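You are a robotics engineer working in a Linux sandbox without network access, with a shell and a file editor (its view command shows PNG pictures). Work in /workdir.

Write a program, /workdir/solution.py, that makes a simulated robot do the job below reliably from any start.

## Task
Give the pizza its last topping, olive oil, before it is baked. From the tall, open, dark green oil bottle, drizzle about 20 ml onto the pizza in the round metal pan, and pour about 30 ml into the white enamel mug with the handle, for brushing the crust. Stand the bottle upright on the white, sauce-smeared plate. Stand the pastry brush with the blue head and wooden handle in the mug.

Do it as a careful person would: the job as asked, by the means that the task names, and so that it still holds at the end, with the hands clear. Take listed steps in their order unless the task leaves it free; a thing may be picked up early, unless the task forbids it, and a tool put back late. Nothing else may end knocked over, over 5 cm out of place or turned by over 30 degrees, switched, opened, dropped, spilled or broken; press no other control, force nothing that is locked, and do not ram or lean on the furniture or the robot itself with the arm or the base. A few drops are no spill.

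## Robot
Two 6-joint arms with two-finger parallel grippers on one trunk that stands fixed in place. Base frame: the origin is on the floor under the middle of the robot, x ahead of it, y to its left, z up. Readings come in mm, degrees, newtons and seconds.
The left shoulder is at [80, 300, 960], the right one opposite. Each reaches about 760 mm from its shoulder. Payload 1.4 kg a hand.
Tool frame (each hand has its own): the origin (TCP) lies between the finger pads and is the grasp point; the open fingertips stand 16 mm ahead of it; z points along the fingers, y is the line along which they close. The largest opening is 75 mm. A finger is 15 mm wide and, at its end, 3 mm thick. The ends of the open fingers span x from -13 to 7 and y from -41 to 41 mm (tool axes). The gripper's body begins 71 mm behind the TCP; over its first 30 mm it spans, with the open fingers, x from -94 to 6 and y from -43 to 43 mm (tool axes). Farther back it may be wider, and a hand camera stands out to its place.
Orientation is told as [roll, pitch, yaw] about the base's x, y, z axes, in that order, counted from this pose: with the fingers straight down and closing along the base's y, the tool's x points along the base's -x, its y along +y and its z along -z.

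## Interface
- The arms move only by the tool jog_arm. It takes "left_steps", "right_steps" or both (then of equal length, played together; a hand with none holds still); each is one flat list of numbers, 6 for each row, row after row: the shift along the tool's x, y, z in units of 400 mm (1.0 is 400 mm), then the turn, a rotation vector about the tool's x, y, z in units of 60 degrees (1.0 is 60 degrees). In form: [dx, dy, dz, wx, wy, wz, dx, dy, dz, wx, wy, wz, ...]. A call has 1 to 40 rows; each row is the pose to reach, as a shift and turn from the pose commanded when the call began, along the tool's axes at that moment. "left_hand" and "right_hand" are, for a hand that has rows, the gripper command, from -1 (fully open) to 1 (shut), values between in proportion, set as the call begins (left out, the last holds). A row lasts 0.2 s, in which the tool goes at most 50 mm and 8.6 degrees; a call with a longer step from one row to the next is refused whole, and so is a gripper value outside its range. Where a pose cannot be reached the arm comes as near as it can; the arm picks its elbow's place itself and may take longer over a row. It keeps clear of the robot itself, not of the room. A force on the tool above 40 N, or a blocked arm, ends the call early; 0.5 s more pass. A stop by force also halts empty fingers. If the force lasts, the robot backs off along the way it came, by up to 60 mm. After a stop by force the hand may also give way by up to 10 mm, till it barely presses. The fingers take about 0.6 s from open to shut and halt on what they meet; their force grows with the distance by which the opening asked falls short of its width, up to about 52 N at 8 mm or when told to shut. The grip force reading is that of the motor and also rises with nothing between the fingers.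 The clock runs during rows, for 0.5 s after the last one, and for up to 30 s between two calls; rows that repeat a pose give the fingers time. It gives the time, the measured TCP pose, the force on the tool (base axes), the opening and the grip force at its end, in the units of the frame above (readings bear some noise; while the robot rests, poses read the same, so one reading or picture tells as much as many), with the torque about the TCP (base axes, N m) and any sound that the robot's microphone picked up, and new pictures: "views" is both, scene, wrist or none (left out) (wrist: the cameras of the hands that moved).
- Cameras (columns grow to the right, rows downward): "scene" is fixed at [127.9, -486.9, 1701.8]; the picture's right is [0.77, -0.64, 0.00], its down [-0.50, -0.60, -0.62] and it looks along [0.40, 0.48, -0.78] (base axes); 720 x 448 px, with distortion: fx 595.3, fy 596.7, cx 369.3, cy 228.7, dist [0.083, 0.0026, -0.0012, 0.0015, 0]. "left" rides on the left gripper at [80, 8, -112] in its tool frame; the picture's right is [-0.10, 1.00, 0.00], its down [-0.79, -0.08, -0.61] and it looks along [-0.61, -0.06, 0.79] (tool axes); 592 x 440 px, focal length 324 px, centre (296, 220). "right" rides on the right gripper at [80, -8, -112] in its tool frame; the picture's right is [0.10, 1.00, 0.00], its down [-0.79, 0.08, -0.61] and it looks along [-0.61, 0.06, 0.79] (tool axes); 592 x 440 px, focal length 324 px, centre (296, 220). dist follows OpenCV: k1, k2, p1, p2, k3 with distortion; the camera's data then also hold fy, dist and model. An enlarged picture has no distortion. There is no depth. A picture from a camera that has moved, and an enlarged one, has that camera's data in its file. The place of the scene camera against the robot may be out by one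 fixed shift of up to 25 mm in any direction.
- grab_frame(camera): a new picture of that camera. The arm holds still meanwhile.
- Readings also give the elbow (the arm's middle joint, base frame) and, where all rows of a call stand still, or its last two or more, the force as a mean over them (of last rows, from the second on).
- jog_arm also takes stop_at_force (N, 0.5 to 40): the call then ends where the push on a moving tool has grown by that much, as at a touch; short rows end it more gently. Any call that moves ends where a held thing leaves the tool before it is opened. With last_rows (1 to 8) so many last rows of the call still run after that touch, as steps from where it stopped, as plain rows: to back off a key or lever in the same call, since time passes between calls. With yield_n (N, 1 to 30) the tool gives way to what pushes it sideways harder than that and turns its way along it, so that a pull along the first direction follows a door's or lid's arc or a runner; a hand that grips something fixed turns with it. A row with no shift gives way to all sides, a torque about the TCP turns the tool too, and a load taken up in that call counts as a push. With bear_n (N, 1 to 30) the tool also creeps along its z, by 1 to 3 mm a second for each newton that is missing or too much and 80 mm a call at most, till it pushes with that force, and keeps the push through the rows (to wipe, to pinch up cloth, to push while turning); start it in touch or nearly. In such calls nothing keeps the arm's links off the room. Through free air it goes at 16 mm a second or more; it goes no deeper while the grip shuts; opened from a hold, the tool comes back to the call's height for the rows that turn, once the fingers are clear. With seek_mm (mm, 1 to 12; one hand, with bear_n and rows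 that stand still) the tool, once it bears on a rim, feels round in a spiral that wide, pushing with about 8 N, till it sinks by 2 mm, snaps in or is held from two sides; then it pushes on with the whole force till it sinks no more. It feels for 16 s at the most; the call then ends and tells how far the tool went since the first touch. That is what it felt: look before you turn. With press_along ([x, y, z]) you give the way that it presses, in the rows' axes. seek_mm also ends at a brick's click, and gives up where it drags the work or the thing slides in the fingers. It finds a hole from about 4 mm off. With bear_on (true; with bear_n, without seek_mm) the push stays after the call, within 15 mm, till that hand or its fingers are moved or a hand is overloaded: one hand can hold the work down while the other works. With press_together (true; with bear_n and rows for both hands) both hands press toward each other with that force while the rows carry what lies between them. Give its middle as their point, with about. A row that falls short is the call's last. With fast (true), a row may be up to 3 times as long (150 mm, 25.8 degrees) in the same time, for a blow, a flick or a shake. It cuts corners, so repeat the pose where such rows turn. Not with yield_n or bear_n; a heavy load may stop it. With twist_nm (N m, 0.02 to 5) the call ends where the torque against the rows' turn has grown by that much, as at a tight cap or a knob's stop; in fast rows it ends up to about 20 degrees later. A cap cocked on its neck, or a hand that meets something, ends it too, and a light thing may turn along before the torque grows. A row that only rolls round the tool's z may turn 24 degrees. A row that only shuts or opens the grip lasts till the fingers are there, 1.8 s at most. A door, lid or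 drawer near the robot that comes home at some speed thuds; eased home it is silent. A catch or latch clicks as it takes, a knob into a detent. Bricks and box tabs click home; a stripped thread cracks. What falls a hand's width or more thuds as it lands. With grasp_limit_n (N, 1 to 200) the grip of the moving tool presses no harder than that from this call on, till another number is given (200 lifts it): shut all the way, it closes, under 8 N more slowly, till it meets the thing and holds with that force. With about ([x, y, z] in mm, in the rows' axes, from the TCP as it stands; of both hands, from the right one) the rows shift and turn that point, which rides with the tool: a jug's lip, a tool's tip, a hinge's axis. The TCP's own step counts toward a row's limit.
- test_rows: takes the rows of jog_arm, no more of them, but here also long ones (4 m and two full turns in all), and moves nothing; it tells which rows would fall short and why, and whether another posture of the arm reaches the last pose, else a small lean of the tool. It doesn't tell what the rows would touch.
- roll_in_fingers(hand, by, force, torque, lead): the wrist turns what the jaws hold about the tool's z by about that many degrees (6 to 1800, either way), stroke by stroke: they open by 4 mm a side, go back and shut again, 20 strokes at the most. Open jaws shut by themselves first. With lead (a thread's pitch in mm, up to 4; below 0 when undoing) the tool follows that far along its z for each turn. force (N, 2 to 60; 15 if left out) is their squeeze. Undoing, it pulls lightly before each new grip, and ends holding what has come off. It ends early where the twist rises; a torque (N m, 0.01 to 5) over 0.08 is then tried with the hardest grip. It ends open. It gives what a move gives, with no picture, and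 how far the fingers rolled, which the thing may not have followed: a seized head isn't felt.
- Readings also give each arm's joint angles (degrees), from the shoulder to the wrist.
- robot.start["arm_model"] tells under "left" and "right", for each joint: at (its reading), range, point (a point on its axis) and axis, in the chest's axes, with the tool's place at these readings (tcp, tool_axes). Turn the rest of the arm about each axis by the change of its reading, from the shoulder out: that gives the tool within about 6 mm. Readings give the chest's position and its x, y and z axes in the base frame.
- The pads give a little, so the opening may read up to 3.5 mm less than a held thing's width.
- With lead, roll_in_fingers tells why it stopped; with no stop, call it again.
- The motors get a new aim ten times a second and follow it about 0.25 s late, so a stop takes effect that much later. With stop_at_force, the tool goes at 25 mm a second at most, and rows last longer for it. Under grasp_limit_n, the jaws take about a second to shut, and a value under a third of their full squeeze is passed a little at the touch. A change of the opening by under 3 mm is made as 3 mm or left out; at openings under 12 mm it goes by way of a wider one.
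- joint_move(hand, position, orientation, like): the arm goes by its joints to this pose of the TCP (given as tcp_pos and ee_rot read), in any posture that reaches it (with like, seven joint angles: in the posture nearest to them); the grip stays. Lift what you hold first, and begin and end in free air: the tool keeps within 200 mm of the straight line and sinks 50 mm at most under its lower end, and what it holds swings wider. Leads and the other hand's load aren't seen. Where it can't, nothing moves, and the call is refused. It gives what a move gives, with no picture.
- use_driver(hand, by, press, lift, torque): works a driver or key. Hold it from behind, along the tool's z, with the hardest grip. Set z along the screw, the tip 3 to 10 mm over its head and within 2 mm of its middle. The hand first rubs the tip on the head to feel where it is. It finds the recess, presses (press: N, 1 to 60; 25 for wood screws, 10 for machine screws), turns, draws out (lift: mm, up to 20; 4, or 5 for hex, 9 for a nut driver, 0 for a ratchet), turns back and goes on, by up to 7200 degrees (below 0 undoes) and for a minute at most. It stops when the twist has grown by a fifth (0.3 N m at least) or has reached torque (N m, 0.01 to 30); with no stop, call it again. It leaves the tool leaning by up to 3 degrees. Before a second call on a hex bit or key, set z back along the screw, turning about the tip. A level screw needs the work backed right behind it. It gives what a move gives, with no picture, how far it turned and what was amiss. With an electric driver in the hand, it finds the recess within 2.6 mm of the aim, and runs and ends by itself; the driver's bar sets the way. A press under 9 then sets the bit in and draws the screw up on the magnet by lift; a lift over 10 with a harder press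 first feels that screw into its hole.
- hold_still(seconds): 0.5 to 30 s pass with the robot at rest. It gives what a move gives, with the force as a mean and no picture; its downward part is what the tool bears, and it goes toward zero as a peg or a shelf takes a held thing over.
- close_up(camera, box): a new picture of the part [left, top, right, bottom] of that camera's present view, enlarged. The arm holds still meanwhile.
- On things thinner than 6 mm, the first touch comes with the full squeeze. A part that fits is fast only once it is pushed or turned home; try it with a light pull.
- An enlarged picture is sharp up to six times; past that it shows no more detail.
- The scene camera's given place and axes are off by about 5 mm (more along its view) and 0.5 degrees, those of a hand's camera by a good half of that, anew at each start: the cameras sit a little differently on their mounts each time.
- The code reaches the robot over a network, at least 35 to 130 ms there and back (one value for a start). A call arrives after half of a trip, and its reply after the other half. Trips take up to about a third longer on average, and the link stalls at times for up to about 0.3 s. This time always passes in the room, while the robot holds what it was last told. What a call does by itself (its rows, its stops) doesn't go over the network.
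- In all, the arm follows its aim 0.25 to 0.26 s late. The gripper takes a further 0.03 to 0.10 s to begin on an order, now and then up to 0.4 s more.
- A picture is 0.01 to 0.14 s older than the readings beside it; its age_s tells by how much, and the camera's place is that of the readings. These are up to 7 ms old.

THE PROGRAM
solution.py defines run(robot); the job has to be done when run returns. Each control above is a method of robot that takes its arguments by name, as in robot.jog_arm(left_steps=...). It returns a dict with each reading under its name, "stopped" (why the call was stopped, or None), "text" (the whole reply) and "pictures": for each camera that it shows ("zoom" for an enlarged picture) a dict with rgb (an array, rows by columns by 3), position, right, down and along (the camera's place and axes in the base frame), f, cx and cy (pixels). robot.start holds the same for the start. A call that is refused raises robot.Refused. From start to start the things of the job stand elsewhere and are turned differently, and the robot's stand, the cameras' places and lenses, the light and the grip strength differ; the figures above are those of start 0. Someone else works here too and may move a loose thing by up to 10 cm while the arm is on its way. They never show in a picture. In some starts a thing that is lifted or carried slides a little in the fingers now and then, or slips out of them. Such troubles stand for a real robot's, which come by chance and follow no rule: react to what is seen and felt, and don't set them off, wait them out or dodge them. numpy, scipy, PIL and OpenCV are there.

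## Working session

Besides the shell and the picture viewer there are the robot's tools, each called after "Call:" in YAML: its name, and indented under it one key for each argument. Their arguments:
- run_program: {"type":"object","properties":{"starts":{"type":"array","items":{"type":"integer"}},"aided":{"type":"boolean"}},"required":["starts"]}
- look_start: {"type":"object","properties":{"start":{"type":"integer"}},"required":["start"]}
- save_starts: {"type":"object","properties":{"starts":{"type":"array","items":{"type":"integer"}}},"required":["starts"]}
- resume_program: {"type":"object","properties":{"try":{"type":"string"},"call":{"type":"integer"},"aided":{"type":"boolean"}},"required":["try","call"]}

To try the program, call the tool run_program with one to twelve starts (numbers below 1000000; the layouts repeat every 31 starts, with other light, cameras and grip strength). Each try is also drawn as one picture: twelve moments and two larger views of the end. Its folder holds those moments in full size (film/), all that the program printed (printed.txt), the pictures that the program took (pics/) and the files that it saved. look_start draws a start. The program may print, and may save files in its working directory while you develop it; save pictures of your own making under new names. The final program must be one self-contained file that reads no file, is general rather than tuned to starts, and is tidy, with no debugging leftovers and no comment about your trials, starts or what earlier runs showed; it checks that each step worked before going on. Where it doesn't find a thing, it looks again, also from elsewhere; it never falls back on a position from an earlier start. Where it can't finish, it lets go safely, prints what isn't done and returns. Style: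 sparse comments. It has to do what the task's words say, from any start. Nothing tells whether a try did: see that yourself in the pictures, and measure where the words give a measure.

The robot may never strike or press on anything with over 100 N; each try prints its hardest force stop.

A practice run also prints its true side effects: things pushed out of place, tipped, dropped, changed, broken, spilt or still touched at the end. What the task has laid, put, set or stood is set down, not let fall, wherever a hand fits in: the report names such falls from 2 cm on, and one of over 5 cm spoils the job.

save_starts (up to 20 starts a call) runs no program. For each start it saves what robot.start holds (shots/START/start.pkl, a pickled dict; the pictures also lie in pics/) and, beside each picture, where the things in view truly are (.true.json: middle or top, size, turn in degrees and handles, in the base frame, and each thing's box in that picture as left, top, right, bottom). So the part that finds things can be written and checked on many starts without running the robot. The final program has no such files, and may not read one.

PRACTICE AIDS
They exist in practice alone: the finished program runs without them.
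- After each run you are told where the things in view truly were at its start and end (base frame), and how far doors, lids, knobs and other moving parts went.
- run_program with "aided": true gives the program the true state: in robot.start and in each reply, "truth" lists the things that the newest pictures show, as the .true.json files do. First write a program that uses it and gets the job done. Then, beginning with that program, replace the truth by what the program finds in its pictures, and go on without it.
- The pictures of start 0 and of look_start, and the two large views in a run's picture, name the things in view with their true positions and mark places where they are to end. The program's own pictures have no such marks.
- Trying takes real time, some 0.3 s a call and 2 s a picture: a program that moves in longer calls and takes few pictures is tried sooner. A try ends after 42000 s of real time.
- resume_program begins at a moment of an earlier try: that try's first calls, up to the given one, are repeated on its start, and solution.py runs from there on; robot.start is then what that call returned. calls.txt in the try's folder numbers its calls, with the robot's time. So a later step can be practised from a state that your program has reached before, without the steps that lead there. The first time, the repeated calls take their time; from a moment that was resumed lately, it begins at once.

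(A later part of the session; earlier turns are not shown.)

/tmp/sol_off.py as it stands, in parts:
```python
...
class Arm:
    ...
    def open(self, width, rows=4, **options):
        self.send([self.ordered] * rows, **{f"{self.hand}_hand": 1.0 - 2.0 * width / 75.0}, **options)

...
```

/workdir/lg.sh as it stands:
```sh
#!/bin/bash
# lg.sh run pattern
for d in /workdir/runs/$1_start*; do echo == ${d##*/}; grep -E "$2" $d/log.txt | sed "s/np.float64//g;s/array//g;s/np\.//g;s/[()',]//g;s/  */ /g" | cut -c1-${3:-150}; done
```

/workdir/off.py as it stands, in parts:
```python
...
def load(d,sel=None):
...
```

```bash
cd /workdir; ./lg.sh 015 "STROKE|measure|put_back|RAISED" 135 | sed 's/dtype=float64//g' | cut -c1-135
```

```text
== 015_start0
measure V 434.1 {pan: []  mug: [] } bias 0.00 [ 1. -0. 139.2] 139.2 n26 c64 cpu2.8
STROKE pan extra 3.06 late 1.56 after 1.57 skew 0 [ -4.1 -1.1 159. ] [ -2.9 0.3 -21.1] 168.0
measure V 424.8 {pan: [9.3] mug: [] } bias -0.09 [ 3.9 -0. 140.3] 184.9 n33 c81 cpu0.5
STROKE pan extra 2.80 late 1.01 after 1.14 skew 0 [-43.9 -23.9 160. ] [ -2.5 -0.1 -14. ] 211.6
measure V 418.8 {pan: [9.3 6. ] mug: [] } bias -0.12 [ 3.9 -0. 140.3] 228.8 n40 c98 cpu0.6
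STROKE pan extra 2.67 late 1.16 after 1.33 skew 0 [ -0.3 0.3 159.9] [ -2.6 0.6 -21.1] 255.1
measure V 414.9 {pan: [9.3 6. 3.9] mug: [] } bias -0.07 [ 3.9 -0. 140.3] 271.9 n47 c115 cpu0.4
STROKE mug extra 3.55 late 0.79 after 0.19 skew 15 [ -1. 2.7 159.6] [-0.4 -1.9 -2.7] 297.1
measure V 402.2 {pan: [9.3 6. 3.9] mug: [12.7]} bias 0.04 [ 0.6 -0. 138.9] 312.6 n54 c132 cpu0.5
STROKE mug extra 3.22 late 1.13 after 0.22 skew 15 [ -0.1 -0.1 160.1] [-1.1 -1.1 -2.6] 338.0
measure V 392.9 {pan: [9.3 6. 3.9] mug: [12.7 9.2]} bias 0.02 [ 0.1 -0. 142.9] 353.8 n61 c149 cpu0.5
STROKE mug extra 3.14 late 0.74 after 0.42 skew 15 [ -0.3 -0. 159.9] [-0.6 -1.8 -2.2] 379.7
measure V 384.4 {pan: [9.3 6. 3.9] mug: [12.7 9.2 8.5]} bias 0.00 [ 0.1 -0. 142.9] 395.5 n68 c166 cpu0.5
== 015_start2
measure V 427.1 {pan: []  mug: [] } bias 0.00 [ 6.1 0. 140.9] 133.7 n26 c59 cpu3.1
STROKE pan extra 3.06 late 0.63 after 0.62 skew 0 [-18.2 -15. 160.9] [ -2.1 0.1 -11.7] 161.1
measure V 410.4 {pan: [16.7] mug: [] } bias -0.37 [ 6.1 0. 140.9] 176.8 n33 c76 cpu0.5
STROKE pan extra 2.26 late 0.47 after 0.64 skew 0 [-42.2 -28.2 159.9] [ -3.1 1.4 -13.2] 201.3
measure V 403.0 {pan: [16.7 7.4] mug: [] } bias -0.63 [ 6.1 0. 140.9] 216.8 n40 c93 cpu0.5
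STROKE mug extra 2.99 late 0.17 after -0.29 skew 8 [ 0.5 1. 161.4] [-2.2 -0.2 -7.4] 242.7
measure V 393.8 {pan: [16.7 7.4] mug: [9.2]} bias -0.38 [ 3.1 0. 141.8] 260.4 n47 c110 cpu0.6
STROKE mug extra 2.94 late -0.10 after -0.47 skew 8 [ 0.1 -0.1 160. ] [-2.8 0.4 -8.2] 286.2
measure V 382.4 {pan: [16.7 7.4] mug: [ 9.2 11.4]} bias -0.40 [ 3.1 0. 141.8] 303.7 n54 c127 cpu0.6
STROKE mug extra 2.82 late -0.04 after -0.94 skew 8 [ -0.2 -0.3 159.9] [-2.7 -0.3 -8.2] 329.6
measure V 369.2 {pan: [16.7 7.4] mug: [ 9.2 11.4 13.2]} bias -0.56 [ 3.1 0. 141.8] 347.2 n61 c144 cpu0.5
== 015_start20
measure V 363.2 {pan: []  mug: [] } bias 0.00 [ 0.2 0. 144.9] 187.3 n30 c89 cpu2.8
STROKE pan extra 3.06 late 1.01 after 0.90 skew 0 [ 1.1 -1.8 160.3] [ -1.9 -0.4 -22.4] 215.4
measure V 356.5 {pan: [6.6] mug: [] } bias 0.04 [ 3.2 0. 144.8] 232.0 n37 c106 cpu0.5
STROKE pan extra 3.06 late 0.94 after 1.25 skew 0 [-43.3 -25. 160.3] [ -2.8 -0.3 -19.9] 257.9
measure V 348.9 {pan: [6.6 7.6] mug: [] } bias 0.01 [ 3.2 0. 144.8] 274.5 n44 c123 cpu0.5
STROKE pan extra 2.92 late 1.08 after 0.85 skew 0 [ -0.3 -0.3 159.6] [ -1.4 0.2 -21.6] 300.1
measure V 342.3 {pan: [6.6 7.6 6.7] mug: [] } bias -0.04 [ 3.2 0. 144.8] 316.7 n51 c140 cpu0.5
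STROKE mug extra 3.58 late -1.17 after -1.61 skew 8 [ 0. 1.9 160.4] [ -4.7 -2.1 -18.5] 340.8
measure V 335.6 {pan: [6.6 7.6 6.7] mug: [6.7]} bias 0.33 [ 2.6 0. 151.9] 358.4 n58 c157 cpu0.6
STROKE mug extra 3.74 late -1.39 after -1.91 skew 8 [ 0. 0.1 160.1] [ -4.6 -1.6 -18.4] 384.8
measure V 317.1 {pan: [6.6 7.6 6.7] mug: [ 6.7 18.5]} bias 0.11 [ 2.6 0. 151.9] 402.4 n65 c174 cpu0.6
STROKE mug extra 2.92 late -0.80 after -1.43 skew 8 [ -0.2 0.1 159.9] [ -3.5 -1.9 -17.2] 428.5
measure V 303.6 {pan: [6.6 7.6 6.7] mug: [ 6.7 18.5 13.5]} bias -0.30 [ 0.4 0. 159.4] 446.2 n72 c191 cpu0.5
== 015_start24
measure V 384.0 {pan: []  mug: [] } bias 0.00 [ 2.6 0. 130.9] 135.8 n26 c59 cpu3.5
STROKE pan extra 3.06 late 0.68 after 0.27 skew 0 [ 45.3 -14.3 159.4] [ -2.5 -0.3 -13.9] 164.6
measure V 372.9 {pan: [11.2] mug: [] } bias -0.17 [ 2.6 0. 130.9] 182.9 n33 c76 cpu0.5
STROKE pan extra 3.00 late 0.37 after 0.34 skew 0 [ 40.7 -9.6 159.9] [ -3.1 0.2 -11.5] 207.6
measure V 365.0 {pan: [11.2 7.9] mug: [] } bias -0.13 [ -0.8 0. 131.3] 224.3 n40 c93 cpu0.5
put_back None n41 c115 cpu0.3
measure V 367.3 {pan: [11.2 7.9] mug: [] } bias -0.13 [ 0.7 0. 133.6] 345.5 n49 c139 cpu3.3
put_back None n50 c161 cpu0.2
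measure V 366.1 {pan: [11.2 7.9] mug: [] } bias -0.13 [ 2.3 0. 126.9] 463.1 n58 c186 cpu2.9
put_back None n59 c208 cpu0.3
measure V 360.7 {pan: [11.2 7.9] mug: [] } bias -0.13 [ 0.7 0. 129.5] 584.5 n67 c232 cpu3.6
put_back None n68 c254 cpu0.2
measure V 367.4 {pan: [11.2 7.9] mug: [] } bias -0.13 [ 1.9 0. 126.7] 709.4 n76 c283 cpu3.4
put_back None n77 c305 cpu0.4
measure V 366.0 {pan: [11.2 7.9] mug: [] } bias -0.13 [ -2.1 0. 126.5] 831.5 n85 c329 cpu3.0
put_back None n86 c351 cpu0.2
measure V 368.6 {pan: [11.2 7.9] mug: [] } bias -0.13 [ -1.3 0. 126.4] 957.1 n94 c376 cpu3.7
put_back None n95 c399 cpu0.3
== 015_start26
measure V 463.6 {pan: []  mug: [] } bias 0.00 [ -1.3 -0. 141.8] 155.7 n26 c71 cpu3.2
STROKE pan extra 3.06 late 1.53 after 2.04 skew 8 [ 44.6 13.4 159.9] [-2.4 0. -3.5] 196.4
measure V 459.2 {pan: [4.4] mug: [] } bias 0.17 [ 2.1 -0. 155.1] 224.0 n34 c93 cpu1.9
STROKE pan extra 3.29 late 1.03 after 1.17 skew 8 [ 0.2 0.5 160.1] [-2.7 0.7 -0.7] 262.7
measure V 450.7 {pan: [4.4 8.5] mug: [] } bias 0.16 [ -0.8 -0. 164. ] 284.8 n41 c111 cpu1.1
put_back None n42 c128 cpu0.4
measure V 448.8 {pan: [4.4 8.5] mug: [] } bias 0.16 [ -1.5 -0. 142.6] 391.0 n50 c155 cpu3.1
STROKE pan extra 3.19 late 1.32 after 1.09 skew 8 [ 18.2 7.6 159.9] [-1.2 -0.7 -2.3] 431.3
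measure V 442.8 {pan: [4.4 8.5 6. ] mug: [] } bias 0.22 [ 2.9 -0. 169.7] 460.4 n58 c177 cpu1.6
put_back None n59 c190 cpu0.3
measure V 442.4 {pan: [4.4 8.5 6. ] mug: [] } bias 0.22 [ 0.7 -0. 133.4] 558.6 n69 c216 cpu4.4
STROKE mug extra 3.84 late 0.81 after 0.12 skew 15 [ 0.6 -1.1 160.2] [-1.3 1.7 1.6] 589.3
measure V 421.4 {pan: [4.4 8.5 6. ] mug: [21.]} bias 0.05 [ -1.7 -0. 133.8] 607.0 n76 c233 cpu0.6
STROKE mug extra 3.24 late 0.59 after 0.47 skew 15 [ 0.4 0.2 159.8] [-0.9 0.6 1.4] 635.9
measure V 409.3 {pan: [4.4 8.5 6. ] mug: [21. 12.]} bias -0.08 [ -2.3 -0. 135.3] 653.6 n83 c250 cpu0.6
== 015_start5
measure V 367.7 {pan: []  mug: [] } bias 0.00 [ 0. 0. 135.] 144.9 n26 c68 cpu2.9
STROKE pan extra 3.06 late 1.73 after 0.98 skew 8 [ -7.5 -1.5 138.4] [ -3.8 -1.4 -23.3] 173.2
measure V 352.3 {pan: [15.5] mug: [] } bias -0.33 [ 3.9 0. 138.7] 190.0 n33 c85 cpu0.6
STROKE pan extra 2.45 late 1.13 after 0.73 skew 8 [-54.3 -24.8 139.3] [ -1.6 -1.7 -13. ] 238.9
measure V 346.3 {pan: [15.5 6. ] mug: [] } bias -0.42 [ 3.9 0. 138.7] 255.7 n42 c109 cpu0.5
STROKE mug extra 3.20 late 0.46 after -0.09 skew 15 [ -0.3 0.4 160.2] [-1.2 -1.4 -6.3] 277.9
measure V 336.9 {pan: [15.5 6. ] mug: [9.4]} bias -0.18 [ 0.3 0. 137.4] 291.7 n49 c126 cpu0.6
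STROKE mug extra 3.13 late 0.59 after 0.23 skew 15 [ -0.1 0.5 159.9] [-1.3 -1.9 -8. ] 313.9
measure V 327.4 {pan: [15.5 6. ] mug: [9.4 9.5]} bias -0.13 [ 0.3 0. 137.4] 327.7 n56 c143 cpu0.5
STROKE mug extra 2.79 late 0.54 after -0.11 skew 15 [ 0.1 -0.1 159.9] [-0.4 -1.4 -8.1] 349.8
measure V 320.7 {pan: [15.5 6. ] mug: [9.4 9.5 6.8]} bias -0.18 [ 0.3 0. 137.4] 363.7 n63 c160 cpu0.5
STROKE mug extra 2.58 late 0.53 after 0.09 skew 15 [ -0. -0. 160.1] [-1.7 -0.6 -6.7] 385.8
measure V 317.7 {pan: [15.5 6. ] mug: [9.4 9.5 6.8 3. ]} bias -0.08 [ 0.3 0. 137.4] 399.7 n70 c177 cpu0.4
```

```bash
cd /workdir; f(){ sed "s/np.float64//g;s/array//g;s/[()',]//g;s/  */ /g"; }; n=$(grep -n "recognise ('brush" runs/015_start2/log.txt | sed -n 2p | cut -d: -f1); sed -n "$((n-4)),+22p" runs/015_start2/log.txt | f | cut -c1-130; echo; python - <<'E'
import pickle
rec=pickle.load(open('/workdir/runs/015_start24/rec.pkl','rb'))
for i,c in enumerate(rec['calls']):
    if 'out of reach' in c[2].get('text',''):
        t=c[2]['text']; print(i,len(c[1]['left_steps'])//6,t[:500],c[2]['left_joint angles']); break
E
```

```text
fit_bottle [ 922.1 -378.5 737.4 -132. ] 0.17 n65 c166 cpu1.0
fit_bottle [ 921.7 -378.1 737.4 -132. ] 0.17 n65 c166 cpu0.9
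recognise bottle [ 795.6 -236. 737.4 -81. ] n65 c166 cpu3.0
find_brush [499.5 426.1 743.2 60. ] 0.52 n66 c169 cpu0.1
recognise brush None n66 c169 cpu0.1
watch left True [-13.4 19. 75.7 74.4 90.7 9.6] n66 c170 cpu0.0
find_brush [500.5 425.4 743.2 59.5] 0.57 n67 c171 cpu0.3
recognise brush [500.5 425.4 743.2 59.5] n67 c171 cpu0.3
pick left brush False 75.0 n67 c171 cpu0.5
find_brush [500.1 426.1 743.2 60. ] 0.52 n68 c173 cpu0.1
recognise brush None n68 c173 cpu0.1
watch left True [-13.5 18.9 75.8 74.4 90.6 9.5] n68 c174 cpu0.0
find_brush [500.8 425.3 743.2 59.5] 0.57 n69 c175 cpu0.3
recognise brush [500.8 425.3 743.2 59.5] n69 c175 cpu0.3
pick left brush False 75.0 n69 c175 cpu0.4
find_brush [499.2 425.9 743.2 60.2] 0.52 n70 c177 cpu0.1
recognise brush None n70 c177 cpu0.1
watch left True [-13.5 18.9 75.8 74.4 90.7 9.6] n70 c178 cpu0.0
find_brush [500.6 425. 743.2 59.8] 0.57 n71 c179 cpu0.3
recognise brush [500.6 425. 743.2 59.8] n71 c179 cpu0.3
pick left brush False 75.0 n71 c179 cpu0.4
find_brush [499.6 426.4 743.2 60.3] 0.52 n72 c181 cpu0.1
recognise brush None n72 c181 cpu0.1

96 38 clock: 243.3
left_tcp_pos: [264.9, 309.4, 920.1]
left_ee_rot: [54.0, -15.8, -46.1]
left_ft_force: [-0.4, 1.3, -4.5]
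left_ft_torque: [-0.18, 0.11, -0.09]
left_finger_gap: 61.6
left_gripper_force: 50.7
left_joint angles: [38.7, -30.1, 0.0, 156.0, 29.1, 141.4, -11.5]
left_elbow: [-27.9, 370.0, 1188.0]
left hand out of reach, approached as far as the arm can: row 30 (row 30: the arm would meet the robot's body; short by 8.0 mm and 3.0 degrees)
right_tcp_pos: [292.9, 63.8, 1008.3]
right_ee_rot: [-42. [38.7, -30.1, 0.0, 156.0, 29.1, 141.4, -11.5]
```

```bash
cd /workdir; ls; ls src; wc -l src/*.py; cat src/dv.sh 2>/dev/null || cat dv.sh
```

```text
all27.sh
ba.py
dev.py
dv.sh
ed.py
lg.sh
lst.py
mk.sh
mm.py
mont.py
off.py
pics
runs
shots
solution.py
src
src_bak1
start0
t0.py
t1.py
t10.py
t11.py
t12.py
t13.py
t14.py
t15.py
t16.py
t17.py
t18.py
t19.py
t2.py
t20.py
t21.py
t22.py
t23.py
t24.py
t25.py
t26.py
t27.py
t28.py
t29.py
t3.py
t30.py
t31.py
t32.py
t33.py
t34.py
t35.py
t36.py
t37.py
t38.py
t39.py
t4.py
t40.py
t41.py
t42.py
t43.py
t44.py
t45.py
t46.py
t47.py
t48.py
t49.py
t5.py
t50.py
t51.py
t52.py
t6.py
t7.py
t8.py
t9.py
v
arm.py
bench.py
calib.py
carry.py
dbg.py
find.py
job.py
kin.py
moves.py
oil.py
plan.py
x1.py
x2.py
x3.py
x4.py
x5.py
x6.py
x7.py
x8.py
x9.py
xarm.py
xlib.py
xplan.py
   209 src/arm.py
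   180 src/bench.py
   131 src/calib.py
   188 src/carry.py
    37 src/dbg.py
   315 src/find.py
   252 src/job.py
   151 src/kin.py
   200 src/moves.py
    91 src/oil.py
    81 src/plan.py
    32 src/x1.py
    33 src/x2.py
    35 src/x3.py
    48 src/x4.py
    74 src/x5.py
    19 src/x6.py
    23 src/x7.py
    67 src/x8.py
     2 src/x9.py
    40 src/xarm.py
    36 src/xlib.py
    20 src/xplan.py
  2264 total
#!/bin/bash
./mk.sh kin.py arm.py calib.py plan.py find.py moves.py oil.py bench.py carry.py job.py "$@"
```

```bash
cd /workdir/src; cat kin.py arm.py calib.py plan.py
```

```text
import contextlib
import functools
import itertools
import math

import cv2
import numpy as np
from scipy.spatial.transform import Rotation

UP = np.array([0.0, 0.0, 1.0])
SIDE = {"left": -1.0, "right": 1.0}
LIMITS = np.array([[-146, 171], [-86, 116], [19, 173], [-87, 87], [6, 174], [-117, 117]], float)
UPPER, FORE, WRIST = 264.0, (245.0, 60.0), 74.0
HAND = np.array([44.0, 0.0, 166.3])
FLANGE = np.array([[0.0, 0.0, 1.0], [0.0, 1.0, 0.0], [-1.0, 0.0, 0.0]])
DOWN = np.diag([-1.0, 1.0, -1.0])


def rx(deg):
    c, s = math.cos(math.radians(deg)), math.sin(math.radians(deg))
    return np.array([[1, 0, 0], [0, c, -s], [0, s, c]])


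def ry(deg):
    c, s = math.cos(math.radians(deg)), math.sin(math.radians(deg))
    return np.array([[c, 0, s], [0, 1, 0], [-s, 0, c]])


def rz(deg):
    c, s = math.cos(math.radians(deg)), math.sin(math.radians(deg))
    return np.array([[c, -s, 0], [s, c, 0], [0, 0, 1]])


def pose(R, p):
    T = np.eye(4)
    T[:3, :3], T[:3, 3] = R, p
    return T


def inv(T):
    return pose(T[:3, :3].T, -T[:3, :3].T @ T[:3, 3])


def apply(T, pts):
    return np.asarray(pts, float) @ T[:3, :3].T + T[:3, 3]


def shifted(by):
    return pose(np.eye(3), by)


def rotvec(R):
    return Rotation.from_matrix(R).as_rotvec(degrees=True)


def turned(vec):
    return cv2.Rodrigues(np.radians(np.asarray(vec, float)))[0]


def angle(A, B):
    return math.degrees(math.acos(min(1.0, max(-1.0, ((A[:3, :3] * B[:3, :3]).sum() - 1.0) / 2.0))))


def unit(v):
    return v / (np.linalg.norm(v, axis=-1, keepdims=True) + 1e-12)


def between(a, b, step):
    count = int(abs(b - a).max() / step) + 1
    return a + np.outer(np.arange(1, count + 1) / count, b - a)


def heading_of(v):
    return math.degrees(math.atan2(v[1], v[0]))


def shoulder_of(hand):
    return np.array([60.0, -300.0 * SIDE[hand], 960.0])


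def chain(hand, q):
    """The tool's pose and the points shoulder, elbow, wrist, wrist's middle."""
    s = SIDE[hand]
    R = rz(s * q[0])
    shoulder = shoulder_of(hand) + 20.0 * R[:, 0]
    elbow = shoulder + UPPER * (R @ ry(q[1]))[:, 2]
    wrist = elbow + R @ ry(q[1] + q[2] - 90) @ [FORE[0], 0.0, FORE[1]]
    R = R @ ry(q[1] + q[2] - 90 + q[3])
    middle = wrist + WRIST * R[:, 0]
    R = R @ rz(s * (90 - q[4])) @ rx(s * q[5]) @ FLANGE
    return pose(R, middle + R @ HAND), np.array([shoulder, elbow, wrist, middle])


def fk(hand, q):
    return chain(hand, q)[0]


def ik(hand, T):
    """Joint angles for a tool pose, and the mm by which the arm could stretch farther."""
    s = SIDE[hand]
    R = T[:3, :3]
    w = T[:3, 3] - R @ HAND - shoulder_of(hand)
    yaw = heading_of(w)
    z = rz(-yaw) @ R[:, 2]
    pitch = math.atan2(-z[2], z[0])
    if pitch < -math.pi / 2:
        pitch += 2 * math.pi
    swing = math.degrees(math.asin(min(1.0, max(-1.0, z[1]))))
    r = math.hypot(w[0], w[1]) - 20.0 - WRIST * math.cos(pitch)
    h = w[2] + WRIST * math.sin(pitch)
    fore = math.hypot(*FORE)
    d = min(max(math.hypot(r, h), 30.0), UPPER + fore - 0.01)
    lean = math.degrees(math.atan2(r, h) - math.acos((UPPER**2 + d * d - fore**2) / (2 * UPPER * d)))
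    inner = math.degrees(math.acos((UPPER**2 + fore**2 - d * d) / (2 * UPPER * fore)))
    bend = 180.0 - inner + math.degrees(math.atan2(FORE[1], FORE[0]))
    pitch = math.degrees(pitch)
    M = (rz(yaw) @ ry(pitch) @ rz(swing)).T @ R @ FLANGE.T
    roll = math.degrees(math.atan2(M[2, 1], M[1, 1]))
    q = np.array([s * yaw, lean, bend, pitch - (lean + bend - 90), 90 - s * swing, s * roll])
    return q, UPPER + fore - math.hypot(r, h)


def spare(q):
    return min((q - LIMITS[:, 0]).min(), (LIMITS[:, 1] - q).min())


def balls(hand, q, gap=75.0):
    """Spheres (x, y, z, r) that cover the arm; the first six are the fingers."""
    T, (shoulder, elbow, wrist, middle) = chain(hand, q)
    g, side = gap / 2, -8.0 * SIDE[hand]
    tool = np.array([[-3, g + 2, 8, 9], [-3, -g - 2, 8, 9], [-12, g + 8, -22, 17], [-12, -g - 8, -22, 17],
                     [-20, g + 14, -56, 26], [-20, -g - 14, -56, 26], [-72, g + 14, -76, 22], [-72, -g - 14, -76, 22],
                     [-70, 20, -94, 26], [-70, -20, -94, 26], [-18, 20, -94, 26], [-18, -20, -94, 26],
                     [-44, 0, -130, 40], [-44, 0, -170, 42], [30, side, -120, 14], [55, side, -117, 14],
                     [86, side, -120, 24]], float)
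    up = np.cross(middle - wrist, rz(SIDE[hand] * q[0])[:, 1]) / WRIST
    links = [[*(middle + 50 * up), 42], [*(wrist + 40 * up + 0.5 * (middle - wrist)), 40], [*wrist, 48]]
    links += [[*(elbow + k * (wrist - elbow)), 52] for k in (0.75, 0.5, 0.25, 0.0)]
    links += [[*(shoulder + k * (elbow - shoulder)), 45] for k in (0.25, 0.5, 0.75)]
    return np.vstack([np.c_[apply(T, tool[:, :3]), tool[:, 3]], links])


def levers(hand, q, point):
    """How far the point (base frame) rises for a turn of each joint, in m per radian."""
    s = SIDE[hand]
    T, (shoulder, elbow, wrist, middle) = chain(hand, q)
    across = rz(s * q[0])[:, 1]
    up = np.cross(middle - wrist, across) / WRIST
    axes = np.array([s * UP, across, across, across, -s * up, s * T[:3, 2]])
    on = np.array([shoulder, shoulder, elbow, wrist, middle, middle])
    return np.cross(axes, point - on)[:, 2] / 1000.0


FRICTION = np.array([0.15, 0.55, 0.5, 0.45, 0.4, 0.3])
STIFFNESS = np.array([80.0, 80.0, 80.0, 13.0, 14.0, 14.0])
FLEX = np.array([0.0, 0.09, 0.06, 0.5, 0.5, 0.5])
EMPTY, NOTHING = 5.0, np.zeros((0, 4))
FOCAL, WIDTH, HEIGHT = 324.4, 592, 440
FINGERS = np.array([[45, 340], [190, 160], [228, 160], [228, 300], [365, 300], [365, 160], [400, 160],
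                    [560, 320], [592, 440], [0, 440]], float)


class Failure(Exception):
    pass


def sample(image, uv):
    flat = uv.reshape(-1, 1, 2).astype(np.float32)
    parts = [cv2.remap(image, flat[i:i + 30000], None, cv2.INTER_LINEAR) for i in range(0, len(flat), 30000)]
    return np.concatenate(parts).reshape(uv.shape[:-1] + image.shape[2:])


class View:
    """A hand camera's picture with its corrected pose T."""

    def __init__(self, arm, picture):
        self.arm, self.q = arm, arm.read.copy()
        self.rgb, self.f = np.asarray(picture["rgb"]), float(picture["f"])
        self.centre = np.array([picture["cx"], picture["cy"]], float) - 0.5
        u, _, v = np.linalg.svd(np.array([picture["right"], picture["down"], picture["along"]], float).T)
        self.told = pose(u @ v, picture["position"])
        self.T = arm.camera(self.q, self.told, arm.error)
        self.log = np.log(self.rgb.astype(np.float32) + 12.0)
        self.fields, self.free = {}, np.zeros(self.rgb.shape[:2], np.float32)
        self.free[3:-3, 3:-3] = 1.0
        outline = (FINGERS - [WIDTH / 2, HEIGHT / 2]) * self.f / FOCAL + self.centre
        cv2.fillPoly(self.free, [outline.astype(np.int32)], 0.0)

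    def project(self, points):
        c = apply(inv(self.T), points)
        return np.where(c[..., 2:] > 20.0, c[..., :2] / np.maximum(c[..., 2:], 20.0) * self.f + self.centre, -9999.0)

    def hide(self, spheres, depth):
        """Leave out what spheres nearer than this depth cover."""
        for uv, z, r in zip(self.project(spheres[:, :3]), apply(inv(self.T), spheres[:, :3])[:, 2], spheres[:, 3]):
            if 60.0 < z < depth and abs(uv).max() < 5000.0:
                cv2.circle(self.free, (int(uv[0]), int(uv[1])), int(r * self.f / z), 0.0, -1)


class Arm:
    """Moves one soft arm along true joint angles, making up for offsets, friction and load."""

    def __init__(self, robot, hand):
        self.robot, self.hand = robot, hand
        self.take(robot.start)
        self.sent, self.ordered = self.told, self.read.copy()
        # Six joint offsets, the camera's turn and shift on its mount, the shift of the arm's base.
        self.error = np.zeros(15)
        self.weight, self.centre, self.held = 0.0, np.zeros(3), NOTHING
        self.lead, self.trim = np.zeros(6), np.zeros(6)
        self.aim = self.joints()
        self.mount = inv(self.told) @ View(self, robot.start["pictures"][hand]).told

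    def take(self, reply):
        get = lambda name: np.array(reply[f"{self.hand}_{name}"], float)
        self.told = pose(Rotation.from_euler("xyz", get("ee_rot"), degrees=True).as_matrix() @ DOWN, get("tcp_pos"))
        self.read, self.gap, self.clock = np.delete(get("joint angles"), 2), float(get("finger_gap")), reply["clock"]

    def hold(self, inside, shape, weight, centre):
        self.weight, self.centre = weight, apply(inside, centre * UP)
        self.held = np.c_[apply(inside, shape[:, :3]), shape[:, 3]]

    def unload(self):
        self.weight, self.held = 0.0, NOTHING

    def weigh(self):
        """Take the load from how far the joints sag."""
        give = levers(self.hand, self.aim, apply(fk(self.hand, self.aim), self.centre)) / STIFFNESS
        self.weight = max(0.0, float(np.radians(self.ordered - self.lead - self.read) @ give / (give @ give)))
        self.trim = np.zeros(6)

    def burden(self, q):
        """Torques with which the load pulls at the joints."""
        if not self.weight:
            return np.zeros(6)
        return -self.weight * levers(self.hand, q, apply(fk(self.hand, q), self.centre))

    def offsets(self, q, error):
        own = -9.0 * levers(self.hand, q, apply(fk(self.hand, q), [-44.0, 0.0, -120.0]))
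        return error[:6] + FLEX * own

    def correction(self, q, error):
        return shifted(error[12:]) @ fk(self.hand, q + self.offsets(q, error)) @ inv(fk(self.hand, q))

    def camera(self, q, told, error):
        return self.correction(q, error) @ told @ pose(turned(error[6:9]), error[9:12])

    def joints(self):
        return self.read + self.offsets(self.read, self.error)

    def tool(self):
        return self.correction(self.read, self.error) @ self.told

    def pose_at(self, q):
        return shifted(self.error[12:]) @ fk(self.hand, q)

    def motors(self, q):
        return q - self.offsets(q, self.error) - np.degrees(self.burden(q) / STIFFNESS)

    def solve(self, T):
        """True joint angles for a tool pose, and the degrees that the motors have to spare."""
        q, stretch = ik(self.hand, shifted(-self.error[12:]) @ T)
        room = min(spare(q - self.error[:6]), 0.6 * stretch)
        return q, min(room, spare(self.motors(q))) if room > -9.0 else room

    def spheres(self, q, gap=None):
        own = balls(self.hand, q, self.gap if gap is None else gap)
        both = np.vstack([np.c_[apply(fk(self.hand, q), self.held[:, :3]), self.held[:, 3]], own]) if len(self.held) else own
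        return both + [*self.error[12:], 0.0]

    def ghost(self, q):
        """The arm where it is told to be; by that the robot judges whether its arms would meet."""
        return balls(self.hand, self.motors(q), self.gap)

    def send(self, orders, **options):
        poses = [fk(self.hand, np.clip(q, LIMITS[:, 0], LIMITS[:, 1])) for q in orders]
        steps = []
        for T in poses:
            D = inv(self.sent) @ T
            steps += [*(D[:3, 3] / 400.0), *(rotvec(D[:3, :3]) / 60.0)]
        reply = self.robot.jog_arm(**{f"{self.hand}_steps": [float(v) for v in steps]}, **options)
        self.take(reply)
        self.sent, self.ordered = poses[-1], orders[-1]
        if reply["stopped"] or "out of reach" in reply["text"]:
            self.anchor()
            raise Failure(f"the {self.hand} arm was halted: {reply['stopped'] or 'a pose is out of reach'}")
        if len(self.held) and self.gap < EMPTY:
            raise Failure(f"the {self.hand} hand has lost what it held")

    def anchor(self):
        """Make the commanded pose known again after a stop."""
        self.aim, self.lead, self.trim = self.joints(), np.zeros(6), np.zeros(6)
        self.weight *= self.gap > EMPTY
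        self.sent, self.ordered = self.told, self.read
        q = np.clip(self.motors(self.aim), LIMITS[:, 0], LIMITS[:, 1])
        T = fk(self.hand, q)
        angles = Rotation.from_matrix(T[:3, :3] @ DOWN).as_euler("xyz", degrees=True)
        with contextlib.suppress(self.robot.Refused):
            self.take(self.robot.joint_move(hand=self.hand, position=T[:3, 3].tolist(), orientation=angles.tolist(),
                                            like=np.insert(q, 2, 0.0).tolist()))
            self.sent, self.ordered = T, q

    def follow(self, path, speed=1.0, ease=3, rest=0):
        """Go through the joint waypoints; at speed 1 a row is 30 mm or 5 degrees."""
        dense = np.array([self.aim] + [q for a, b in zip([self.aim, *path], path) for q in between(a, b, 2.0)])
        poses = [fk(self.hand, q) for q in dense]
        cost = [max(np.linalg.norm(b[:3, 3] - a[:3, 3]) / 30.0, angle(a, b) / 5.0) for a, b in zip(poses, poses[1:])]
        time = np.r_[0.0, np.cumsum(np.maximum(cost, abs(np.diff(dense, axis=0)).max(1) / 7.0 + 1e-9))] / speed
        stops = np.linspace(0.0, time[-1], int(time[-1]) + 2)[1:]
        self.play(np.array([np.interp(stops, time, column) for column in dense.T]).T, ease, rest)

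    def play(self, rows, ease=2, rest=0):
        """Go through joint angles that lie a row apart, smoothed over ease rows."""
        for part in np.array_split(rows, len(rows) // (40 - ease - rest) + 1):
            orders = [self.ordered] * (ease - 1)
            for q in part:
                self.lead = np.clip(self.lead + 3.0 * (q - self.aim), -FRICTION, FRICTION)
                self.trim = self.trim * math.exp(-abs(q - self.aim).max() / 40.0)
                self.aim = q
                orders.append(self.motors(q) + self.lead + self.trim)
            orders += [orders[-1]] * (ease - 1 + rest)
            self.send([np.mean(orders[i:i + ease], axis=0) for i in range(len(orders) - ease + 1)])

    def line(self, start, end):
        """Joint waypoints on a straight line between two tool poses, or None."""
        turn = rotvec(start[:3, :3].T @ end[:3, :3])
        count = int(max(np.linalg.norm(end[:3, 3] - start[:3, 3]) / 20.0, np.linalg.norm(turn) / 8.0)) + 1
        path = [self.solve(pose(start[:3, :3] @ turned(turn * t), start[:3, 3] * (1 - t) + end[:3, 3] * t))
                for t in np.arange(1, count + 1) / count]
        return [q for q, _ in path] if min(room for _, room in path) > -9.0 else None

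    def glide(self, T, **options):
        path = self.line(self.pose_at(self.aim), T)
        if path is None:
            raise Failure(f"the {self.hand} arm cannot reach {T[:3, 3].round()}")
        self.follow(path, **options)

    def miss(self):
        return self.pose_at(self.aim)[:3, 3] - self.tool()[:3, 3]

    def settle(self, within=1.5, tries=4):
        for _ in range(tries):
            off = self.aim - self.joints()
            if np.linalg.norm(self.miss()) < within and abs(off).max() < within / 2.0:
                break
            self.trim = np.clip(self.trim + 0.9 * off * (abs(off) > 0.08), -4.0, 4.0)
            self.follow([self.aim], ease=2)

    def open(self, width, rows=4, **options):
        self.send([self.ordered] * rows, **{f"{self.hand}_hand": 1.0 - 2.0 * width / 75.0}, **options)

    def look(self, point=None, zoom=1.0):
        if zoom <= 1.0:
            return View(self, self.robot.grab_frame(camera=self.hand)["pictures"][self.hand])
        c = apply(inv(self.camera(self.read, self.told @ self.mount, self.error)), point)
        size = np.array([WIDTH, HEIGHT])
        half = np.round(size / 2.0 / zoom)
        middle = np.clip(np.round(c[:2] / c[2] * FOCAL + size / 2.0), half, size - half)
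        box = [int(v) for v in (*(middle - half), *(middle + half))]
        return View(self, self.robot.close_up(camera=self.hand, box=box)["pictures"]["zoom"])


def features(view):
    """Rays and descriptors, taken from the picture and from its top-down rectification."""
    sift = cv2.SIFT_create(2000, contrastThreshold=0.012, enable_precise_upscale=True)
    grey = cv2.cvtColor(view.rgb, cv2.COLOR_RGB2GRAY)
    plain = np.array([[1, 0, -view.centre[0]], [0, 1, -view.centre[1]], [0, 0, view.f]])
    flat = view.T[:3, :3].T @ [[1, 0, -520], [0, -1, 520], [0, 0, -280]]
    rays, codes = [], []
    for to_ray, size in ((plain, grey.shape), (flat, (1040, 1040))):
        ray = np.dstack([*np.mgrid[:size[0], :size[1]][::-1], np.ones(size)]) @ to_ray.T
        uv = (ray[..., :2] / np.maximum(ray[..., 2:], 1.0) * view.f + view.centre).astype(np.float32)
        free = cv2.erode(cv2.remap(view.free, uv, None, cv2.INTER_NEAREST), np.ones((7, 7))) * (ray[..., 2] > 1.0)
        x, y, w, h = cv2.boundingRect(free.astype(np.uint8))
        if min(w, h) < 50:
            continue
        image = cv2.remap(grey, uv[y:y + h, x:x + w], None, cv2.INTER_CUBIC, borderMode=cv2.BORDER_REPLICATE)
        points, found = sift.detectAndCompute(image, free[y:y + h, x:x + w].astype(np.uint8))
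        if len(points) >= 20:
            rays.append(unit(np.array([[p.pt[0] + x, p.pt[1] + y, 1.0] for p in points]) @ to_ray.T))
            codes.append(np.sqrt(found / found.sum(1, keepdims=True)))
    return list(zip(rays, codes))


def epipolar(Ti, Tj, A, B):
    """Angular miss of matched rays and its derivative by the turn and shift of both cameras."""
    a, b, base = A @ Ti[:3, :3].T, B @ Tj[:3, :3].T, Tj[:3, 3] - Ti[:3, 3]
    u, v = np.cross(b, base), np.cross(base, a)
    size = np.sqrt((u * u + v * v).sum(1))[:, None]
    normal = np.cross(a, b) / size
    miss = normal @ base
    normal -= np.outer(miss, base) / (base @ base)
    return miss, np.c_[np.cross(a, u) / size, -normal, np.cross(b, v) / size, normal]


def matches(views):
    found, pairs = [features(view) for view in views], []
    for i, j in itertools.combinations(range(len(views)), 2):
        rays = [np.zeros((0, 6))]
        for (A, a), (B, b) in zip(found[i], found[j]):
            alike = a @ b.T
            rows, best, back = np.arange(len(a)), alike.argmax(1), alike.argmax(0)
            first = alike[rows, best]
            alike[rows, best] = -1.0
            rays.append(np.c_[A, B[best]][(1.0 - first < 0.64 * (1.0 - alike.max(1))) & (back[best] == rows)])
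        A, B = np.hsplit(np.unique(np.vstack(rays), axis=0), 2)
        near = abs(epipolar(views[i].T, views[j].T, A, B)[0]) < 0.14
        A, B = A[near], B[near]
        if len(A) < 15:
            continue
        _, agree = cv2.findEssentialMat(A[:, :2] / A[:, 2:], B[:, :2] / B[:, 2:], np.eye(3), cv2.RANSAC, 0.999, 1 / FOCAL)
        if agree is not None and agree.sum() >= max(14, 0.4 * len(A)):
            pairs.append((i, j, A[agree.ravel() > 0], B[agree.ravel() > 0]))
    return pairs


class Calibration:
    """Fits both arms' errors so that matched rays meet and known rims lie level on one table."""

    def __init__(self, arms, views):
        self.arms, self.views = arms, views
        each = np.r_[np.repeat([0.5, 3.0, 0.3, 2.5], 3), 10.0, 4.0, 3.0]
        # Unknowns: each view's own small error, three rims' shifts, both arms' errors, the table's height.
        self.prior = np.r_[np.tile(np.repeat([math.radians(0.15), 1.0], 3), len(views)), [50.0, 50.0, 0.7] * 3, each, each, 50.0]
        self.x, self.count = np.zeros(len(self.prior)), 6 * len(views) + 9
        self.pairs = matches(views)

    def place_views(self):
        """Sets the views' poses; gives the derivative of poses and rims by the unknowns."""
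        spread = np.eye(self.count, len(self.x))
        spread[self.count - 7::3, -1] = 1.0
        for i, view in enumerate(self.views):
            first, own = self.count + 15 * self.arms.index(view.arm), self.x[6 * i:6 * i + 6]
            view.arm.error = self.x[first:first + 15].copy()
            T = view.arm.camera(view.q, view.told, view.arm.error)
            for k, step in enumerate(np.eye(15) * 0.01):
                U = view.arm.camera(view.q, view.told, view.arm.error + step)
                D = U[:3, :3] @ T[:3, :3].T
                spread[6 * i:6 * i + 6, first + k] = np.r_[(D - D.T)[[2, 0, 1], [1, 2, 0]] / 2, U[:3, 3] - T[:3, 3]] / 0.01
            view.T = pose(turned(np.degrees(own[:3])) @ T[:3, :3], T[:3, 3] + own[3:])
        return spread

    def fit(self, scales, feet=None):
        """Gives the median miss of the matched rays in pixels."""
        for scale in scales:
            spread, terms = self.place_views(), []
            for i, j, A, B in self.pairs:
                miss, J = epipolar(self.views[i].T, self.views[j].T, A, B)
                terms.append((miss * FOCAL, J * FOCAL, min(scale, 0.6) if feet else scale, np.r_[6 * i:6 * i + 6, 6 * j:6 * j + 6]))
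            typical = float(np.median(abs(np.concatenate([term[0] for term in terms]))))
            for k, name in enumerate(feet or ()):
                own = np.arange(3) + self.count - 9 + 3 * k
                foot = feet[name] + spread[own] @ self.x
                for i, view in enumerate(self.views):
                    miss, J = rim_misses(name, view, foot, rim_points(name, view, foot, 3.0 + 2.0 * scale))
                    terms.append((miss, J, scale, np.r_[6 * i:6 * i + 6, own]))
            H, g = np.zeros((self.count, self.count)), np.zeros(self.count)
            for miss, J, width, own in terms:
                weighted = J.T / (width**2 + miss**2)
                H[np.ix_(own, own)] += weighted @ J
                g[own] += weighted @ miss
            self.x -= np.linalg.solve(spread.T @ H @ spread + np.diag(self.prior**-2.0), spread.T @ g + self.x / self.prior**2)
        self.place_views()
        return typical

    def level(self):
        """The median height at which well-spread rays meet."""
        heights = []
        for i, j, A, B in self.pairs:
            Ti, Tj = self.views[i].T, self.views[j].T
            a, b, base = A @ Ti[:3, :3].T, B @ Tj[:3, :3].T, Tj[:3, 3] - Ti[:3, 3]
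            ab = (a * b).sum(1)
            z = Ti[2, 3] + a[:, 2] * (a @ base - ab * (b @ base)) / (1.0 - ab**2 + 1e-9)
            heights += list(z[(ab < 0.985) & (z > 500.0)])
        return float(np.median(heights))


def calibrate(arms, views, middle, half):
    """Sets the arms' errors and the views' poses; gives the table's height."""
    calibration = Calibration(arms, views)
    if len(calibration.pairs) < len(views) // 2:
        raise Failure("the hand cameras show too little")
    calibration.fit((30, 15, 8, 4, 2, 1, 1, 0.6, 0.6, 0.6))
    start = np.array([*middle, calibration.level() - 8.0])
    fits = {name: fit_rim(name, views, rim_candidates(name, views, start, half, 1)[0][0], 20.0) for name in RIMS}
    feet = {name: foot for name, (foot, share) in fits.items() if share > 0.3}
    if not feet:
        return start[2]
    table = np.median([foot[2] for foot in feet.values()])
    calibration.fit((3, 2, 2, 1, 1, 1, 0.7, 0.7, 0.7, 0.7), {name: np.r_[foot[:2], table] for name, foot in feet.items()})
    return table + calibration.x[-1]


REST = np.array([-35.0, 0.0, 85.0, 75.0, 90.0, 0.0])
SURVEY = np.array([[-50, 5, 75, 80, 75, -75], [-30, -10, 90, 80, 70, -70], [-5, 25, 55, 80, 50, -60],
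                   [15, 25, 55, 80, 50, -90], [40, -20, 95, 75, 100, -10], [50, -10, 90, 75, 115, 50],
                   [45, -15, 95, 80, 110, 65], [10, -15, 95, 80, 115, 65], REST], float)
SURVEY_AGAIN = np.vstack([(SURVEY[:-2] + SURVEY[1:-1]) / 2.0, REST])
STAND, STAND_HALF = np.array([30.0, 0.0, 600.0]), np.array([135.0, 445.0, 285.0])


def gaps(spheres, others):
    return np.linalg.norm(spheres[:, None, :3] - others[:, :3], axis=2) - spheres[:, 3:] - others[:, 3]


class Space:
    """What an arm keeps clear of: a floor, upright posts (x, y, radius, top) and the other arm at some joint angles."""

    def __init__(self, arm, floor, posts, other, angles, gap):
        """With a gap, the fingers are that far open and may reach down through the floor."""
        self.arm, self.floor, self.gap, self.posts = arm, floor, gap, np.reshape(posts, (-1, 4))
        self.others = np.vstack([NOTHING, *map(other.spheres, angles)])
        self.ghosts = np.vstack([NOTHING, *map(other.ghost, angles)])

    def room(self, q):
        s = self.arm.spheres(q, self.gap)
        p, r = s[:, :3], s[:, 3]
        stand = np.linalg.norm(np.maximum(abs(p[:-3] - STAND) - STAND_HALF, 0.0), axis=1) - r[:-3]
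        room = min((p[:, 2] - r)[6 if self.gap else 0:].min() - self.floor, stand.min(), (np.hypot(p[:, 0] + 50.0, p[:, 1]) - r).min() - 40.0,
                   gaps(s[:-10], s[-4:]).min() + 10.0)
        if len(self.posts):
            aside = np.linalg.norm(p[:, None, :2] - self.posts[:, :2], axis=2) - self.posts[:, 2]
            room = min(room, (np.hypot(np.maximum(aside, 0.0), np.maximum(p[:, 2:] - self.posts[:, 3], 0.0)) - r[:, None]).min())
        apart = gaps(s, self.others).min(initial=999.0)
        return min(room, apart - 10.0, gaps(self.arm.ghost(q), self.ghosts).min() - 3.0 if apart < 160.0 else room)

    def route(self, start, goal, margin=25.0, allowed=lambda q: True):
        """Joint waypoints from start to goal, found by two growing trees, or None."""
        ends = [(q, self.room(q) - 3.0) for q in (start, goal)]

        def fine(q):
            need = min(margin, *(room + 0.5 * abs(q - end).max() for end, room in ends))
            return self.room(q) > need and allowed(q)

        clear = lambda a, b: all(fine(q) for q in between(a, b, 3.0))
        if clear(start, goal):
            return [goal]
        random, trees = np.random.default_rng(0), ([[start]], [[goal]])
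        low, high = (LIMITS + self.arm.error[:6, None] + [3.0, -3.0]).T
        for n in range(1500):
            target = start + (goal - start) * random.uniform() + random.normal(0.0, 12.0 + 0.04 * n, 6)
            target, reached = np.clip(target, low, high), []
            for tree in trees:
                branch = min(tree, key=lambda nodes: abs(nodes[-1] - target).max())
                steps = between(branch[-1], target, 3.0)
                free = list(itertools.takewhile(fine, steps))
                if len(free) == len(steps):
                    reached.append(branch + [target])
                if len(free) > 2:
                    tree.append(branch + [free[-1]])
            if len(reached) == 2:
                nodes, path = reached[0] + reached[1][-2::-1], []
                while len(nodes) > 1:
                    far = next((k for k in range(len(nodes) - 1, 1, -1) if clear(nodes[0], nodes[k])), 1)
                    nodes = nodes[far:]
                    path.append(nodes[0])
                return path
        return None


def rise(arm, height):
    """Go straight up, leaning the fingers forward only where the wrist needs it."""
    T, path = arm.tool(), []
    across, lean = rz(SIDE[arm.hand] * arm.aim[0])[:, 1], 0.0
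    for z in np.arange(T[2, 3] + 15.0, height + 15.0, 15.0):
        for lean in np.arange(lean, 60.0, 2.0):
            q, room = arm.solve(pose(turned(-lean * across) @ T[:3, :3], [*T[:2, 3], z]))
            if room > 0.0:
                path.append(q)
                break
    if path:
        arm.follow(path)
```

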